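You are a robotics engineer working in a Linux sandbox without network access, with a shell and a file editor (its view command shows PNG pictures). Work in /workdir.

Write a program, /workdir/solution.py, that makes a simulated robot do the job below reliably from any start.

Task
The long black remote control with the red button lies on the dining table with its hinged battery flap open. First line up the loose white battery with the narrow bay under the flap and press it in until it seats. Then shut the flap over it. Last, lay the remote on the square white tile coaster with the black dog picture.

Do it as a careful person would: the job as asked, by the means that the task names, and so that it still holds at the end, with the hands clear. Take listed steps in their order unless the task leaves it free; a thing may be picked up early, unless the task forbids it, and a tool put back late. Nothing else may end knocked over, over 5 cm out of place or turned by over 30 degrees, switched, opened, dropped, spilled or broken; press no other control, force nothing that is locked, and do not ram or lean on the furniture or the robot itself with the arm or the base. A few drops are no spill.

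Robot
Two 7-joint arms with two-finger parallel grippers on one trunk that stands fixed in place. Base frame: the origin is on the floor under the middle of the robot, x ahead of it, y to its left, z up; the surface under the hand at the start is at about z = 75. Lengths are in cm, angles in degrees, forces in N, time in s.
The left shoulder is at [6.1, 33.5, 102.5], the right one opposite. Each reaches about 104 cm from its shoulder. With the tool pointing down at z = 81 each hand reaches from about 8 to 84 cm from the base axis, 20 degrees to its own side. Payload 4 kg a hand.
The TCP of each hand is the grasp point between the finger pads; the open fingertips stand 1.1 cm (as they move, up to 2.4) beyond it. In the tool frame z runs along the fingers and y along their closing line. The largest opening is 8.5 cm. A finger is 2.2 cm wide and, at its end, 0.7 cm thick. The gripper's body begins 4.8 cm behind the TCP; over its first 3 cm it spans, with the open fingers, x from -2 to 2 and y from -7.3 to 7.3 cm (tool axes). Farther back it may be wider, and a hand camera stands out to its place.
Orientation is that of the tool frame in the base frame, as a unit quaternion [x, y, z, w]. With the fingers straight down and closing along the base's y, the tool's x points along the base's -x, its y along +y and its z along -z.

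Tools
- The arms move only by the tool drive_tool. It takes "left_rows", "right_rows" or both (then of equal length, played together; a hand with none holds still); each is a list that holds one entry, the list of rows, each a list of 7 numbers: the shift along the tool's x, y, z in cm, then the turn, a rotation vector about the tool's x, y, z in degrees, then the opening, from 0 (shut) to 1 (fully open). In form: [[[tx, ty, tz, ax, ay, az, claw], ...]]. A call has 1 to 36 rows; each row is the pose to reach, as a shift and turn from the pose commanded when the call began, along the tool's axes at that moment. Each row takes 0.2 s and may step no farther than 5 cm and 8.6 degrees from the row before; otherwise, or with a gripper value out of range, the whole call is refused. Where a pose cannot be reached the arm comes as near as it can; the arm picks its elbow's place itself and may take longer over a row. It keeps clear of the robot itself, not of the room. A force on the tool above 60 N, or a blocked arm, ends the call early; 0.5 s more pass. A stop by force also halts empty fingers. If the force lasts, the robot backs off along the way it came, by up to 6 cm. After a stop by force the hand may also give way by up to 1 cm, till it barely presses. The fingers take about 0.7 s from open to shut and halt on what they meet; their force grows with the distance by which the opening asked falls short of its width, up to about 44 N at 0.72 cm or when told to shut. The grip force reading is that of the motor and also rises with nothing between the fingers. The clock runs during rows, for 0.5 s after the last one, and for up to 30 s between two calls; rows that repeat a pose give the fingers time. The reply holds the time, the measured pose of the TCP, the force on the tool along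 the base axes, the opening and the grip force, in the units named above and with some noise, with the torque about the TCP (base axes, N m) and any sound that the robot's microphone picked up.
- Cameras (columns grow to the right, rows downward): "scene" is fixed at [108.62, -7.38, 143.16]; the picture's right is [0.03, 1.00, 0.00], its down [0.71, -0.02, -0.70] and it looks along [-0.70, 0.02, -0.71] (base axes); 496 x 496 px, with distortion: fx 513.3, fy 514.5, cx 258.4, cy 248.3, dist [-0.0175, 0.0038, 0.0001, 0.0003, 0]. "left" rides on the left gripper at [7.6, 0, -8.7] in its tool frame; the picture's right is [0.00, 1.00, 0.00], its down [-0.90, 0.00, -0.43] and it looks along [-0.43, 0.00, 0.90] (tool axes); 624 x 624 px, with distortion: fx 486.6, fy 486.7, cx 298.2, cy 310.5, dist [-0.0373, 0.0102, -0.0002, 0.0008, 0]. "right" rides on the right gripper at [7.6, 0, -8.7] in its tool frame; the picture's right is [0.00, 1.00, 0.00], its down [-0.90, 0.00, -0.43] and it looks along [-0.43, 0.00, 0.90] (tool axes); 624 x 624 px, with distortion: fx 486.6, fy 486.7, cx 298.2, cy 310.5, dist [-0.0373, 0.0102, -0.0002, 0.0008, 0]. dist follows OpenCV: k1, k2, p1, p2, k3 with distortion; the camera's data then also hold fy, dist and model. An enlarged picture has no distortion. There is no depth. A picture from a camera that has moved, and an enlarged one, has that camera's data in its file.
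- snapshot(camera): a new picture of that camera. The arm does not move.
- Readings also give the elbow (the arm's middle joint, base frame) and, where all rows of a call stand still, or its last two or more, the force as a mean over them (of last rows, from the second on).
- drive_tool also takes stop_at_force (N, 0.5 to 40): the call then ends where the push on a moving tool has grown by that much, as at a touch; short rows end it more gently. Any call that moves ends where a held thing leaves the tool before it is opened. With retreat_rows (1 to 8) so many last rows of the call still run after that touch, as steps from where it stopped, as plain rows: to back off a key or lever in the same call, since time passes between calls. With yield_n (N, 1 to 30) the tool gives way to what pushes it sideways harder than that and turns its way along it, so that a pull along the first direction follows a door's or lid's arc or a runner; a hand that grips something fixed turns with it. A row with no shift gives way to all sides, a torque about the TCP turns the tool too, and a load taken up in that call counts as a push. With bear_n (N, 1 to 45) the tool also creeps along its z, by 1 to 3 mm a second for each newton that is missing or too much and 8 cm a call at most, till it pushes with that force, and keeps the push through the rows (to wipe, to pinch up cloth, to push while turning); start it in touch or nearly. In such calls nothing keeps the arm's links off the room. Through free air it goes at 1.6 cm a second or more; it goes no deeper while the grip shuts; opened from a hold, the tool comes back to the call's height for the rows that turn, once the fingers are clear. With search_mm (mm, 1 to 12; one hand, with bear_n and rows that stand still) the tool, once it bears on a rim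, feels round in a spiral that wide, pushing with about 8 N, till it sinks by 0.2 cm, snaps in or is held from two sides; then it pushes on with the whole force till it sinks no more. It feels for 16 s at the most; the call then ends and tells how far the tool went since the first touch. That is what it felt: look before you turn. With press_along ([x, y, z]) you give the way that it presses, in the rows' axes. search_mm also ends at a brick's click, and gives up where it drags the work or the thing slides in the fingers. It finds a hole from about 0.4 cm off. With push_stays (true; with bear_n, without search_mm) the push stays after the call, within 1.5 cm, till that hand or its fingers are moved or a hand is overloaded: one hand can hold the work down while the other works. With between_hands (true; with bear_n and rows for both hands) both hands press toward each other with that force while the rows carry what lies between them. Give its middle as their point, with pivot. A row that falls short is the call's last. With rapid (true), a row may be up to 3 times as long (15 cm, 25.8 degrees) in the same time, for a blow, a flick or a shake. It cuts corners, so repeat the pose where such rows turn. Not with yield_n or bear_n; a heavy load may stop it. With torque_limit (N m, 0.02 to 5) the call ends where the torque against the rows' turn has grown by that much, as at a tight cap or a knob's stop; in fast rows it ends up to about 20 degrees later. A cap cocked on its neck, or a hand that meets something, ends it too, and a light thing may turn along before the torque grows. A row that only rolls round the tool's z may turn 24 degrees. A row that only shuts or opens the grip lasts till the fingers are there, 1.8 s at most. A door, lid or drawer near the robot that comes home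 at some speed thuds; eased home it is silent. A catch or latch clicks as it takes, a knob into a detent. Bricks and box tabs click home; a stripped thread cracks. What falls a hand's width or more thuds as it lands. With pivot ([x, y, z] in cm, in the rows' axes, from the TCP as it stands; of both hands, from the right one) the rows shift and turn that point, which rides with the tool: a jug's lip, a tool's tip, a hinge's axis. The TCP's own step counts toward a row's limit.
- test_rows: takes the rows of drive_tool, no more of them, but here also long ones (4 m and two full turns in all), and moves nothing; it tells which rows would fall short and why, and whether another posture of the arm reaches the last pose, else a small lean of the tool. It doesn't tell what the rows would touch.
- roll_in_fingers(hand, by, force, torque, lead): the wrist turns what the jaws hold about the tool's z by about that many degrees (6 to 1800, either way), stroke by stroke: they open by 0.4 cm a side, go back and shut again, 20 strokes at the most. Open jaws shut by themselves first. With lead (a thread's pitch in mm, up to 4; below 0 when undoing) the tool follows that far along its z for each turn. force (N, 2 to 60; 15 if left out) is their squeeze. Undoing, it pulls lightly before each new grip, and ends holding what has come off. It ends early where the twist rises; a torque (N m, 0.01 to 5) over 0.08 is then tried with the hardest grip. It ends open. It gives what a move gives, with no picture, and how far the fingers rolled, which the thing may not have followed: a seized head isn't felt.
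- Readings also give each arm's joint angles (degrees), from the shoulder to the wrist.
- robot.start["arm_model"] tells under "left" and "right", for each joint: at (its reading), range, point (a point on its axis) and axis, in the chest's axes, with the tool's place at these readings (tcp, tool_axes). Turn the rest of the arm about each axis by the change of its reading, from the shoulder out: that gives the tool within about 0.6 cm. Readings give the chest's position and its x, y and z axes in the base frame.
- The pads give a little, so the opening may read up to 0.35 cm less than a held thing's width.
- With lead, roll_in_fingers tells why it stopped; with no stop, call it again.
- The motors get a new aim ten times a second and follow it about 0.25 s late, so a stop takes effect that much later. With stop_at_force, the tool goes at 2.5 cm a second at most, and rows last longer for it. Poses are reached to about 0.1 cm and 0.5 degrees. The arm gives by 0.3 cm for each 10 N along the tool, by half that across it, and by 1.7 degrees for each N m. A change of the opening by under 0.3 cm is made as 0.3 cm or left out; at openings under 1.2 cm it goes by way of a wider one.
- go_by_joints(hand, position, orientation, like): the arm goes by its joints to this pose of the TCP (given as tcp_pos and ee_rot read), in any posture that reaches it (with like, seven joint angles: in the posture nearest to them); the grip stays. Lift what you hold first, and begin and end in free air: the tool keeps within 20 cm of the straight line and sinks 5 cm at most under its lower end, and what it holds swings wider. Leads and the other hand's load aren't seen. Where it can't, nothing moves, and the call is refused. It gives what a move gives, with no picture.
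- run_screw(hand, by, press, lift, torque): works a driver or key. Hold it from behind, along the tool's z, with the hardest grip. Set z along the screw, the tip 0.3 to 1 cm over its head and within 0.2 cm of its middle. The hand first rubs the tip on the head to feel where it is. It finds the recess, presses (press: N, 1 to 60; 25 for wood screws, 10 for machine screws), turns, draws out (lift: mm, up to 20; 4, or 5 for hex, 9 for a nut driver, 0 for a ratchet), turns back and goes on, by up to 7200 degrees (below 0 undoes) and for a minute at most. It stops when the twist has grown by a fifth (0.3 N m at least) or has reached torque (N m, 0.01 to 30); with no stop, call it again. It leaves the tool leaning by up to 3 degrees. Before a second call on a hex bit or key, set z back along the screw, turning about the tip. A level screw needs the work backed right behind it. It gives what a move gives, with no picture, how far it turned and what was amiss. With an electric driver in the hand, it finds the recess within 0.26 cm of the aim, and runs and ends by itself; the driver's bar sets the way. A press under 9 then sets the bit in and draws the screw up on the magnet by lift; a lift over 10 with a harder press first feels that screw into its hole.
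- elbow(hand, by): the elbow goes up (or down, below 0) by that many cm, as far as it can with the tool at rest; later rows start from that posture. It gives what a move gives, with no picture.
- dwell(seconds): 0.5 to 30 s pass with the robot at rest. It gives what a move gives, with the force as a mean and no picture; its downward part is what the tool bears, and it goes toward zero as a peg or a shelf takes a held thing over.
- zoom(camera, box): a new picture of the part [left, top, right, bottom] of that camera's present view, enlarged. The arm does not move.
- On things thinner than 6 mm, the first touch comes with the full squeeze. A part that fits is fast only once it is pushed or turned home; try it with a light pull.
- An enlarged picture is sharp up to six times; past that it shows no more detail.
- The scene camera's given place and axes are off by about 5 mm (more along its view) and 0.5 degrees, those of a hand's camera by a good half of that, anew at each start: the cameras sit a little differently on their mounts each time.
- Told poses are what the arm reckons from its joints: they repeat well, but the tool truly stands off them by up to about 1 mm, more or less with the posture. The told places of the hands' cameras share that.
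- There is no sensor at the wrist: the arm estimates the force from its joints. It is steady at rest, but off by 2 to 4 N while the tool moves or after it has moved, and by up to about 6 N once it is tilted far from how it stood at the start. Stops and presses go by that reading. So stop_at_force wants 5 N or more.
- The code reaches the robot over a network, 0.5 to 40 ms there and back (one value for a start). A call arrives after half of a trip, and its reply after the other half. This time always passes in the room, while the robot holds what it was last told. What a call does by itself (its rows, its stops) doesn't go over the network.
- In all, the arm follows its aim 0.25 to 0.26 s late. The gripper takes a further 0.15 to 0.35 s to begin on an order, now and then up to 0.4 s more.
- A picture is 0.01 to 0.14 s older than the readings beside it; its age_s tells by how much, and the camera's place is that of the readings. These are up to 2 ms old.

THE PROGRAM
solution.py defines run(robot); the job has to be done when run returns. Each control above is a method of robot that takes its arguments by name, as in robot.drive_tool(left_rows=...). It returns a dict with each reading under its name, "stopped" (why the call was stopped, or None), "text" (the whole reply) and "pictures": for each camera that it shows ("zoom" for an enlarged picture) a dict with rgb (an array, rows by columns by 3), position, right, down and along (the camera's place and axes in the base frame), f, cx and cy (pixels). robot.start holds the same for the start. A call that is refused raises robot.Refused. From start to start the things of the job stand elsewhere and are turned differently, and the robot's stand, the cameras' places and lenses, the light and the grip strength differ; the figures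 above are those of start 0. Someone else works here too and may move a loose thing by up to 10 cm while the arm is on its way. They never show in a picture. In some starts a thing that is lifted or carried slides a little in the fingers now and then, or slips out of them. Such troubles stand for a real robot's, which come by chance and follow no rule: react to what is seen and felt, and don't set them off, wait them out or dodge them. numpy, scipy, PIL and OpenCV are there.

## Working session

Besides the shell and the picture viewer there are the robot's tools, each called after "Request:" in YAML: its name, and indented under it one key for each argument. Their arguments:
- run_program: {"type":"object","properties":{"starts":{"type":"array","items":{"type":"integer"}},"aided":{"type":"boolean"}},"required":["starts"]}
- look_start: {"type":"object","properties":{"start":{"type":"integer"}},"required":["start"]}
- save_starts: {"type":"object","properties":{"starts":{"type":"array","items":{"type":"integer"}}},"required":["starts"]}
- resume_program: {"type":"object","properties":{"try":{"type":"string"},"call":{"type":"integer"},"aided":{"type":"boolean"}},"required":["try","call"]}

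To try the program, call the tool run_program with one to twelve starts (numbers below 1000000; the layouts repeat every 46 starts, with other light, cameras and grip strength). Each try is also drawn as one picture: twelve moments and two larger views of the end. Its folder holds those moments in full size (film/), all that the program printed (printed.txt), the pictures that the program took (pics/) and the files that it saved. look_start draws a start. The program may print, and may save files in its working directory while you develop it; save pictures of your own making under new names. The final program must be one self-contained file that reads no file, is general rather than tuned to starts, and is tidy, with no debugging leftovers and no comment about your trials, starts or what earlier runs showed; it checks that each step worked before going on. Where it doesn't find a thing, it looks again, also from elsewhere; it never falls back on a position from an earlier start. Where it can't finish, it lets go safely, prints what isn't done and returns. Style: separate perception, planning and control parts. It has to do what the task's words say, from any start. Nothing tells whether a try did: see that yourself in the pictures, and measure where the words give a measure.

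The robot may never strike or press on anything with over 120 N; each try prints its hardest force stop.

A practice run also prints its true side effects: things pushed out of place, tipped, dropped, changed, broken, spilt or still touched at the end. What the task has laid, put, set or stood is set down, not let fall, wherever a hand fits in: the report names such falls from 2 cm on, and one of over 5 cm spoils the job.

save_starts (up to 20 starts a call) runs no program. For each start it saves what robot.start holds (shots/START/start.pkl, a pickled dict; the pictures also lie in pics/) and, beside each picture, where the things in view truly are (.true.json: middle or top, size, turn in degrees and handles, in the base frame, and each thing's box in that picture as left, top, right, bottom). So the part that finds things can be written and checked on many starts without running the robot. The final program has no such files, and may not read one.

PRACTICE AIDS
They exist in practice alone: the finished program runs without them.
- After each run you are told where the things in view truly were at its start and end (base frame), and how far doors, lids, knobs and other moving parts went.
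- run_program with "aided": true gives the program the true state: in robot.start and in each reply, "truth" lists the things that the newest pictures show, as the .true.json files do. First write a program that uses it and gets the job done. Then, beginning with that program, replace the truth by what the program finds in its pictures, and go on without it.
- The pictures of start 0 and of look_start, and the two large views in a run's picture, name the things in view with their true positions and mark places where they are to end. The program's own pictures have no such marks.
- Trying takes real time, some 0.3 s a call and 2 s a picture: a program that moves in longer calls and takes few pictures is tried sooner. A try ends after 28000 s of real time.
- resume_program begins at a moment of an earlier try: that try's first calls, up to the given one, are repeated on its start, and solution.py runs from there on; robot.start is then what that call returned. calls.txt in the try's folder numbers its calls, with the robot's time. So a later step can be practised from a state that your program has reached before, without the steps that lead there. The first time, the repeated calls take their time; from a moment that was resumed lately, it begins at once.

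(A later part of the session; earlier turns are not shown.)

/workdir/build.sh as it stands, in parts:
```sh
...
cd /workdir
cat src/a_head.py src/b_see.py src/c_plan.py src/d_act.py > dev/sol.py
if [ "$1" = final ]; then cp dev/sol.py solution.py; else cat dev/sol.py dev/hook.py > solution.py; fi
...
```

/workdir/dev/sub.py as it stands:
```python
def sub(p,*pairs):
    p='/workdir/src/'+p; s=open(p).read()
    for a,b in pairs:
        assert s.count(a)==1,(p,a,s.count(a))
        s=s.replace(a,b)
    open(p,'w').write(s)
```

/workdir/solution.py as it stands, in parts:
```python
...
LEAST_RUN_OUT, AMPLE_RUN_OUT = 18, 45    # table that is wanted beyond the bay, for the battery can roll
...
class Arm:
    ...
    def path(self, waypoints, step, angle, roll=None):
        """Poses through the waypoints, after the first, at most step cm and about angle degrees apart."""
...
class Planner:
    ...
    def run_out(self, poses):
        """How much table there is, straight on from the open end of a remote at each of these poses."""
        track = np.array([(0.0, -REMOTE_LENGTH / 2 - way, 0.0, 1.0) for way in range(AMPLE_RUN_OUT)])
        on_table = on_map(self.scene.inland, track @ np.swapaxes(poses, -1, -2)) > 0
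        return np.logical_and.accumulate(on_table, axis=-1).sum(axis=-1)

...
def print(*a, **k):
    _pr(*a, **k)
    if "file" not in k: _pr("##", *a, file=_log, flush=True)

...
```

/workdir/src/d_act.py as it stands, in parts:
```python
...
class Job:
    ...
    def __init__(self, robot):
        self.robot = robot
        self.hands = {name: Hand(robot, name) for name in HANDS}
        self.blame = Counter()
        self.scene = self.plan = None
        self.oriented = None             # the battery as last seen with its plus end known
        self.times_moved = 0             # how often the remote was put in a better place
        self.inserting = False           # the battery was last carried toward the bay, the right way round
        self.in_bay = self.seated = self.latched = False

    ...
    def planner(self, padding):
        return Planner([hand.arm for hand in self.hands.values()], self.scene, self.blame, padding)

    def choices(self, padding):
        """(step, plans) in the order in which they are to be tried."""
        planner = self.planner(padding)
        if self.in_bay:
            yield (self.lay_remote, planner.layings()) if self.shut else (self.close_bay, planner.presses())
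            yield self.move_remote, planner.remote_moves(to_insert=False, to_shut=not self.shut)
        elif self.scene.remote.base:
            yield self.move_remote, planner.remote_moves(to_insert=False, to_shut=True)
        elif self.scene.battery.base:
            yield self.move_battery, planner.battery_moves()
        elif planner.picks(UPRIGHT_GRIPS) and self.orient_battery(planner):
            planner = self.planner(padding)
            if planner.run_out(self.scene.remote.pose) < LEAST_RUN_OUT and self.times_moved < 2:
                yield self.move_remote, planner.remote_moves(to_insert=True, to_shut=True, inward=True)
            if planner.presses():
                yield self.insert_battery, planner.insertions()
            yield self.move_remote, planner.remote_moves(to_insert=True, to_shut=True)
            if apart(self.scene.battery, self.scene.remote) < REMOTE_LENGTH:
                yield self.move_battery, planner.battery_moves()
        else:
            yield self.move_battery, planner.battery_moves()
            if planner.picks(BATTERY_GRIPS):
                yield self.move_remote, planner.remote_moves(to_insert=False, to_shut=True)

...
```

```bash
cd /workdir && for s in 119 2005 118; do echo == $s; grep "read_scene\|^##\|^PLAN" runs/038_start$s/log.txt | cut -c1-200; done
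```

```text
== 119
    read_scene R[77.31, 1.24, 6.51, 0.0, 0.0, 0.0, 119.44] B[73.16, 15.5, -0.23, 0.0, 0.0, 0.0] C[64.72, -1.74, 11.79, 0.0, 0.0, 0.0] views [4, 5, 6, 7, 8]
PLAN left ('look', 180, 11, 180, 45) None [[62.9, 15.5, 83.2]]
## Moving the remote control with the left hand.
PLAN left ('body', 1.0, -90, 42) R[65.0, 29.0, 165.0, 0.0, 0.0, 0.0, 119.44] [[77.1, 3.3, 77.3], [77.1, 3.3, 79.8], [70.8, 15.1, 79.8], [64.5, 27.0, 79.8], [64.5, 27.0, 77.3]]
    read_scene R[65.0, 29.35, 165.8, 0.0, 0.0, 0.0, 116.43] B[73.16, 15.45, 0.48, 0.0, 0.0, 0.0] C[64.71, -1.73, 11.76, 0.0, 0.0, 0.0] views [13, 14, 15, 16, 17]
## Moving the remote control with the right hand.
PLAN right ('body', 1.0, -90, 42) R[63.0, -19.0, 180.0, 0.0, 0.0, 0.0, 116.43] [[64.5, 27.4, 77.3], [64.5, 27.4, 79.8], [63.7, 3.2, 79.8], [63.0, -21.0, 79.8], [63.0, -21.0, 77.3]]
    read_scene R[63.05, -19.03, 179.93, 0.0, 0.0, 0.0, 116.89] B[73.1, 15.47, 0.14, 0.0, 0.0, 0.0] C[64.72, -1.73, 11.75, 0.0, 0.0, 0.0] views [20, 21, 22, 23, 24]
## Putting the battery into the bay with the left hand.
PLAN left ('battery', 180, 0, 0) None [[73.1, 15.1, 77.8], [73.1, 15.1, 81.0], [68.1, 3.1, 81.0], [63.1, -8.9, 81.0], [63.1, -8.9, 79.7], [63.1, -12.3, 78.1]]
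    read_scene R[63.0, -19.1, 179.7, 0.0, 0.0, 0.0, 118.21] None C[64.74, -1.72, 11.79, 0.0, 0.0, 0.0] views [31, 32, 33, 34, 35]
PLAN right ('press', -90) -90 [[63.0, -21.1, 88.2], [63.0, -21.1, 83.2], [63.0, -14.1, 83.4], [63.0, -12.0, 79.7], [63.0, -12.7, 79.2], [63.0, -12.7, 87.4]]
## Shutting the flap with the right hand.
    read_scene R[63.02, -19.09, 179.46, 0.0, 0.0, 0.0, 0.0] None C[64.71, -1.73, 11.78, 0.0, 0.0, 0.0] views [37, 38, 39, 40, 41]
## Laying the remote control on the coaster with the right hand.
PLAN right ('body', 1.0, -90, 0) R[64.71, -1.73, 180.0, 0.8, 0.0, 0.0, 0.0] [[63.0, -20.1, 76.9], [63.0, -20.1, 80.2], [63.9, -11.4, 80.2], [64.7, -2.7, 80.2], [64.7, -2.7, 77.7]]
    read_scene R[64.93, -1.72, 179.48, 0.8, 0.0, 0.0, 0.0] None C[64.73, -1.24, 12.19, 0.0, 0.0, 0.0] views [44, 45, 46, 47, 48]
## Done: the battery is seated, the flap is shut and the remote control lies on the coaster.
== 2005
    read_scene R[77.44, 1.32, 7.41, 0.0, 0.0, 0.0, 116.27] B[73.3, 15.02, 0.29, 0.0, 0.0, 0.0] C[64.63, -1.42, 11.18, 0.0, 0.0, 0.0] views [4, 5, 6, 7, 8]
PLAN left ('look', 180, 11, 180, 45) None [[63.1, 15.0, 83.2]]
## Moving the remote control with the left hand.
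PLAN left ('body', 1.0, -90, 42) R[63.0, 21.0, 150.0, 0.0, 0.0, 0.0, 116.27] [[77.2, 3.4, 77.3], [77.2, 3.4, 81.8], [69.6, 11.3, 81.8], [62.0, 19.2, 81.8], [62.0, 19.2, 77.3]]
## Trouble: the thing slipped out of the fingers.
    read_scene R[77.81, 1.24, 8.48, 0.0, 0.0, 0.0, 116.7] B[73.29, 15.01, 0.29, 0.0, 0.0, 0.0] C[64.65, -1.39, 11.2, 0.0, 0.0, 0.0] views [13, 14, 15, 16, 17]
## Moving the remote control with the left hand.
PLAN left ('body', 5.0, -90, 42) R[63.0, 27.0, 150.0, 0.0, 0.0, 0.0, 116.7] [[76.9, 7.2, 77.3], [76.9, 7.2, 79.8], [68.4, 14.5, 79.8], [60.0, 21.8, 79.8], [60.0, 21.8, 77.3]]
    read_scene R[63.14, 27.01, 149.89, 0.0, 0.0, 0.0, 115.96] B[73.27, 15.0, 0.05, 0.0, 0.0, 0.0] C[64.83, -1.76, 11.75, 0.0, 0.0, 0.0] views [20, 21, 22, 23, 24]
## Putting the battery into the bay with the left hand.
PLAN left ('battery', 180, 0, 0) None [[73.2, 15.0, 77.8], [73.2, 15.0, 79.3], [76.5, 26.8, 79.5], [68.2, 35.8, 79.7], [68.2, 35.8, 79.7], [66.5, 32.9, 78.1]]
    read_scene R[63.08, 27.0, 150.1, 0.0, 0.0, 0.0, 115.94] None C[64.61, -1.43, 11.19, 0.0, 0.0, 0.0] views [31, 32, 33, 34, 35]
PLAN left ('press', -90) -90 [[62.1, 25.3, 88.2], [62.1, 25.3, 83.2], [65.6, 31.3, 83.4], [66.6, 33.1, 79.7], [66.3, 32.6, 79.2], [66.3, 32.6, 87.4]]
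## Shutting the flap with the left hand.
    read_scene R[63.12, 26.97, 150.03, 0.0, 0.0, 0.0, 0.0] None C[64.85, -1.79, 11.75, 0.0, 0.0, 0.0] views [37, 38, 39, 40, 41]
## Laying the remote control on the coaster with the left hand.
PLAN left ('body', 1.0, -90, 15) R[64.85, -1.79, 130.0, 0.8, 0.0, 0.0, 0.0] [[62.4, 25.8, 77.2], [62.4, 25.8, 80.5], [63.1, 11.5, 80.5], [63.8, -2.7, 80.5], [63.8, -2.7, 78.0]]
    read_scene R[64.63, -1.6, 129.76, 0.8, 0.0, 0.0, 0.0] None C[64.57, -1.44, 11.75, 0.0, 0.0, 0.0] views [44, 45, 46, 47, 48]
## Done: the battery is seated, the flap is shut and the remote control lies on the coaster.
== 118
    read_scene R[89.87, -1.9, 351.56, 0.0, 0.0, 0.0, 118.3] B[67.96, 20.24, -0.07, 0.0, 0.0, 0.0] C[59.52, -31.52, 1.84, 0.0, 0.0, 0.0] views [3, 4, 6, 7, 8]
PLAN left ('look', 0, 8, 0, 0) None [[68.4, 20.2, 86.0]]
## Moving the remote control with the left hand.
PLAN left ('flap', 1, 45) R[65.0, 7.0, 270.0, 0.0, 0.0, 0.0, 118.3] [[86.3, -3.8, 81.9], [86.3, -3.8, 81.9], [74.5, 3.2, 81.9], [62.6, 10.2, 81.9], [62.6, 10.2, 81.9]]
    read_scene R[64.7, 7.16, 269.06, 0.0, 0.0, 0.0, 118.62] B[68.0, 20.21, 0.19, 0.0, 0.0, 0.0] C[59.47, -31.18, 2.52, 0.0, 0.0, 0.0] views [13, 14, 15, 16, 17]
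## Moving the remote control with the left hand.
PLAN left ('body', 3.0, 90, 0) R[61.0, 3.0, 165.0, 0.0, 0.0, 0.0, 118.62] [[67.7, 7.1, 76.9], [67.7, 7.1, 79.4], [64.0, 3.6, 79.4], [60.2, 0.1, 79.4], [60.2, 0.1, 76.9]]
    read_scene R[60.65, 3.06, 165.17, 0.0, 0.0, 0.0, 118.33] B[68.0, 20.22, 0.01, 0.0, 0.0, 0.0] C[59.46, -31.17, 2.5, 0.0, 0.0, 0.0] views [20, 21, 22, 23, 24]
## Putting the battery into the bay with the left hand.
PLAN left ('battery', 180, 0, 0) None [[68.1, 20.1, 77.8], [68.1, 20.1, 79.3], [65.7, 16.5, 79.5], [63.3, 12.9, 79.7], [63.3, 12.9, 79.7], [62.4, 9.6, 78.1]]
## Trouble: the thing slipped out of the fingers.
    read_scene R[60.67, 3.09, 165.15, 0.0, 0.0, 0.0, 118.47] B[65.04, 15.38, 170.9, 0.0, 0.0, 0.0] C[59.51, -31.53, 1.8, 0.0, 0.0, 0.0] views [29, 30, 31, 32, 33]
PLAN left ('look', 180, 8, 0, 0) None [[65.4, 15.3, 86.0]]
## Putting the battery into the bay with the left hand.
PLAN left ('battery', 180, 0, 0) None [[65.1, 15.2, 77.8], [65.1, 15.2, 79.3], [64.2, 14.1, 79.5], [63.3, 12.9, 79.7], [63.3, 12.9, 79.7], [62.4, 9.6, 78.1]]
    read_scene R[60.6, 2.98, 165.4, 0.0, 0.0, 0.0, 118.44] None C[59.46, -31.16, 2.46, 0.0, 0.0, 0.0] views [42, 43, 44, 45, 46]
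PLAN left ('press', 90) 90 [[60.1, 1.0, 88.2], [60.1, 1.0, 83.2], [61.8, 7.8, 83.4], [62.4, 9.8, 79.7], [62.2, 9.2, 79.2], [62.2, 9.2, 87.4]]
## Shutting the flap with the left hand.
    read_scene R[60.6, 2.95, 165.21, 0.0, 0.0, 0.0, 0.0] None C[59.45, -31.21, 2.51, 0.0, 0.0, 0.0] views [48, 49, 50, 51, 52]
## Laying the remote control on the coaster with the right hand.
PLAN right ('body', 1.0, -90, 0) R[59.45, -31.21, 160.0, 0.8, 0.0, 0.0, 0.0] [[60.3, 2.0, 76.9], [60.3, 2.0, 80.2], [59.7, -15.1, 80.2], [59.1, -32.2, 80.2], [59.1, -32.2, 77.7]]
## Trouble: the thing slipped out of the fingers.
    read_scene R[60.51, 2.81, 167.64, 0.0, 0.0, 0.0, 0.0] None C[59.48, -31.19, 2.49, 0.0, 0.0, 0.0] views [55, 56, 57, 58, 59]
## Laying the remote control on the coaster with the right hand.
PLAN right ('body', 3.0, -90, 0) R[59.48, -31.19, 170.0, 0.8, 0.0, 0.0, 0.0] [[59.9, -0.1, 76.9], [59.9, -0.1, 80.2], [59.4, -17.1, 80.2], [59.0, -34.1, 80.2], [59.0, -34.1, 77.7]]
## Trouble: the thing slipped out of the fingers.
    read_scene R[60.16, -8.13, 168.2, 0.0, 0.0, 0.0, 0.78] None C[59.51, -31.3, 2.12, 0.0, 0.0, 0.0] views [62, 63, 64, 65, 66, 67, 68, 69, 70]
## Laying the remote control on the coaster with the right hand.
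PLAN right ('body', 1.0, -90, 0) R[59.51, -31.3, 170.0, 0.8, 0.0, 0.0, 0.78] [[60.0, -9.1, 76.9], [60.0, -9.1, 80.2], [59.6, -20.7, 80.2], [59.3, -32.3, 80.2], [59.3, -32.3, 77.7]]
    read_scene R[59.59, -31.11, 169.9, 0.8, 0.0, 0.0, 0.0] None C[59.46, -31.18, 2.65, 0.0, 0.0, 0.0] views [73, 74, 75, 76, 77]
    read_scene R[59.6, -31.24, 170.2, 0.8, 0.0, 0.0, 0.0] None C[59.45, -31.32, 2.02, 0.0, 0.0, 0.0] views [73, 74, 75, 76, 77, 78]
## Done: the battery is seated, the flap is shut and the remote control lies on the coaster.
```

View /workdir/runs/038_start119/film.png

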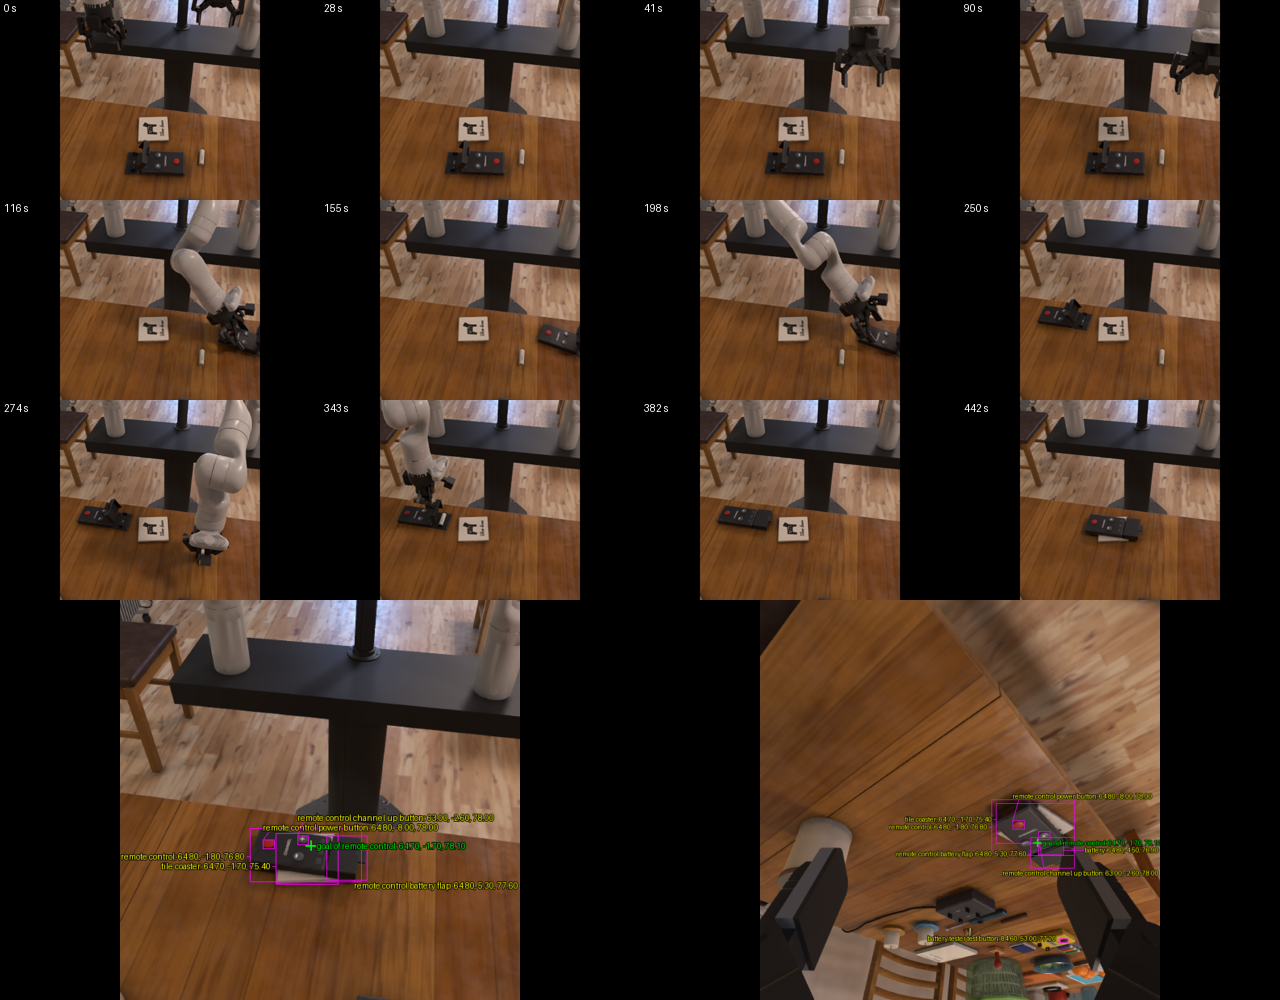

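```bash
cd /workdir && python3 - <<'EOF'
import sys; sys.path.insert(0,'/workdir/dev')
from sub import sub
sub('d_act.py',
('''            if planner.run_out(self.scene.remote.pose) < LEAST_RUN_OUT and self.times_moved < 2:
''','''            if planner.run_out(self.scene.remote.pose) < LEAST_RUN_OUT * (1 - 0.4 * self.times_moved):
'''),
('''        self.times_moved = 0             # how often the remote was put in a better place
''','''        self.times_moved = 0             # the more often the remote was moved, the less it is worth doing again
'''))
EOF
./build.sh final && awk 'length>120{print FILENAME": "FNR}' solution.py; wc -l solution.py; grep -n "truth\|open(\|pickle\|start[0-9]\|debug\|TODO" solution.py; python3 - <<'EOF'
import ast,re,collections
src=open('/workdir/solution.py').read(); t=ast.parse(src)
names=collections.Counter(re.findall(r'[A-Za-z_]\w*',src))
defs=[n.name for n in ast.walk(t) if isinstance(n,(ast.FunctionDef,ast.ClassDef))]
for n in t.body:
    if isinstance(n,ast.Assign):
        defs+=[x.id for tt in n.targets for x in ast.walk(tt) if isinstance(x,ast.Name)]
    if isinstance(n,(ast.Import,ast.ImportFrom)): defs+=[(a.asname or a.name) for a in n.names]
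print('unused:',[d for d in defs if names[d]<2])
EOF
sed -n '/^class Sighting/,/^# ====/p' solution.py; cp -r src dev/src_039
```

```text
1802 solution.py
unused: []
class Sighting:
    view: View
    thing: Thing
    fit: Fit

    @property
    def sharpness(self):
        return self.fit.quality - 0.5 * self.view.error(self.thing)

    def at_height(self, base):
        return at_height(self.view, self.thing, base)


def most_likely(views, candidates, inland, near=None):
    """The sharpest sighting of the likeliest candidate on the table; of look-alikes, rather one near another thing."""
    def likelihood(seen):
        return seen.fit.quality - 0.25 * seen.view.slack - (0.004 * apart(seen.thing, near) if near else 0.0)

    found = [Sighting(view, thing, fit) for view in views for thing, fit in candidates(view)
             if on_map(inland, thing.pose[:3, 3]) > -2.0 - max(thing.size) / 2]
    best = max(found, key=likelihood, default=None)
    return max((seen for seen in found if apart(seen.thing, best.thing) < 3.0), key=lambda seen: seen.sharpness,
               default=None)


def showing(views, thing):
    return [view for view in views if view.tool is not None and view.shows(thing)]


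def fit_jointly(views, guesses, reach, doubt):
    """The best of some guesses, each refined in all the views together."""
    views = showing(views, guesses[0])
    if len(views) < 2:
        return guesses[0]
    return max((fit_thing(views, guess, reach, doubt) for guess in guesses), key=lambda entry: entry[1].match)[0]


def with_support(views, sighting, coaster, maybe_on_battery):
    """The remote as it rests: on the table, flat on the coaster, or propped up by the coaster or the battery."""
    remote = sighting.thing
    if coaster.is_under(remote.pose[:3, 3], margin=-1.5):
        return sighting.at_height(COASTER_HEIGHT)
    if not (maybe_on_battery or coaster.is_under(carry(remote.pose, remote.footprint(15)), margin=1.5).any()):
        return remote
    guesses = [replace(remote, base=0.3, flap=flap) for flap in (FLAP_OPEN, 0.0)]
    doubt = {"x": 2.0, "y": 2.0, "yaw": 10.0, "flap": 5.0, "base": 0.7, "tilt_x": 4.0, "tilt_y": 8.0}
    propped = fit_jointly(views, guesses, 1.5, doubt)
    underside = carry(propped.pose, propped.footprint(15))
    heights, on_coaster = underside[:, 2] - TABLE_Z, coaster.is_under(underside, margin=-0.4)
    if not on_coaster.any() and (heights.max() < 1.0 or propped.base < 0.35):
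        return remote
    return replace(propped, base=propped.base + max(0.0, np.max(COASTER_HEIGHT * on_coaster - heights) - 0.2))


def with_flap(views, remote):
    """The remote's best fit, with the flap's angle that suits all views together."""
    trials = [[Sighting(view, *fit_remote(view, replace(remote, flap=flap), 0.6 + view.slack)) for view in views]
              for flap in FLAP_GUESSES]
    best = max(trials, key=lambda trial: sum(seen.fit.match * seen.fit.seen for seen in trial))
    return max(best, key=lambda seen: seen.sharpness).thing


def table_shows_through(views, coaster):
    """Does some hand's view show bare table where this coaster would be?"""
    face = patch(coaster.pose, (-4.0, 4.0), (-4.0, 4.0), COASTER_HEIGHT)
    return any(np.mean(view.sees(face) * view.at(view.wood, face)) > 0.15 for view in views if view.tool is not None)


def find_coaster(views, inland, remote, expected):
    """A sighting of the coaster, or None. A lamp's glare can look like it from one side, but not from the others."""
    def candidates(view):
        return [(coaster, fit) for coaster, fit in coaster_candidates(view, remote, expected)
                if not table_shows_through(views, coaster)]

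    return most_likely(views, candidates, inland)


def find_battery(views, inland, remote, coaster):
    """A sighting of the loose battery, or None."""
    return most_likely(views, lambda view: battery_candidates(view, remote, coaster), inland, near=remote)


def is_beside(sighting, remote):
    return remote.is_under(sighting.thing.pose[:3, 3], margin=3.0)


def with_height(views, sighting, remote):
    """The loose battery as it rests: on the table or on the remote."""
    if not is_beside(sighting, remote):
        return sighting.thing
    guesses = [sighting.at_height(base) for base in (0.5, 0.0, 1.1, 2.0)]
    raised = fit_jointly(views, guesses, 0.8, {"x": 2.0, "y": 2.0, "yaw": 15.0, "base": 1.0, "tilt_y": 5.0})
    if remote.base == 0 and remote.is_under(raised.pose[:3, 3], margin=0.3):
        return replace(raised, base=max(raised.base, PLATE_HEIGHT))
    return sighting.at_height(0.0)


def read_scene(views, battery_loose, earlier=None):
    """The scene that these views show together. Raises Trouble where the remote or the coaster is missing."""
    inland = table_inland(views)
    seen_remote = most_likely(views, remote_candidates, inland)
    if seen_remote is None:
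        raise Trouble("the remote control is not in sight")
    seen_coaster = find_coaster(views, inland, seen_remote.thing, earlier and earlier.coaster)
    if seen_coaster is None:
        raise Trouble("the coaster is not in sight")
    coaster = seen_coaster.thing
    seen_battery = find_battery(views, inland, seen_remote.thing, coaster) if battery_loose else None
    maybe_on_battery = is_beside(seen_battery, seen_remote.thing) if seen_battery else battery_loose
    remote = with_flap(views, with_support(views, seen_remote, coaster, maybe_on_battery))
    battery = seen_battery and with_height(views, seen_battery, remote)
    things = [thing for thing in (remote, battery, coaster) if thing]
    return Scene(remote, battery, coaster, find_clutter(views, inland, things), inland)


# ======================================================================================
```

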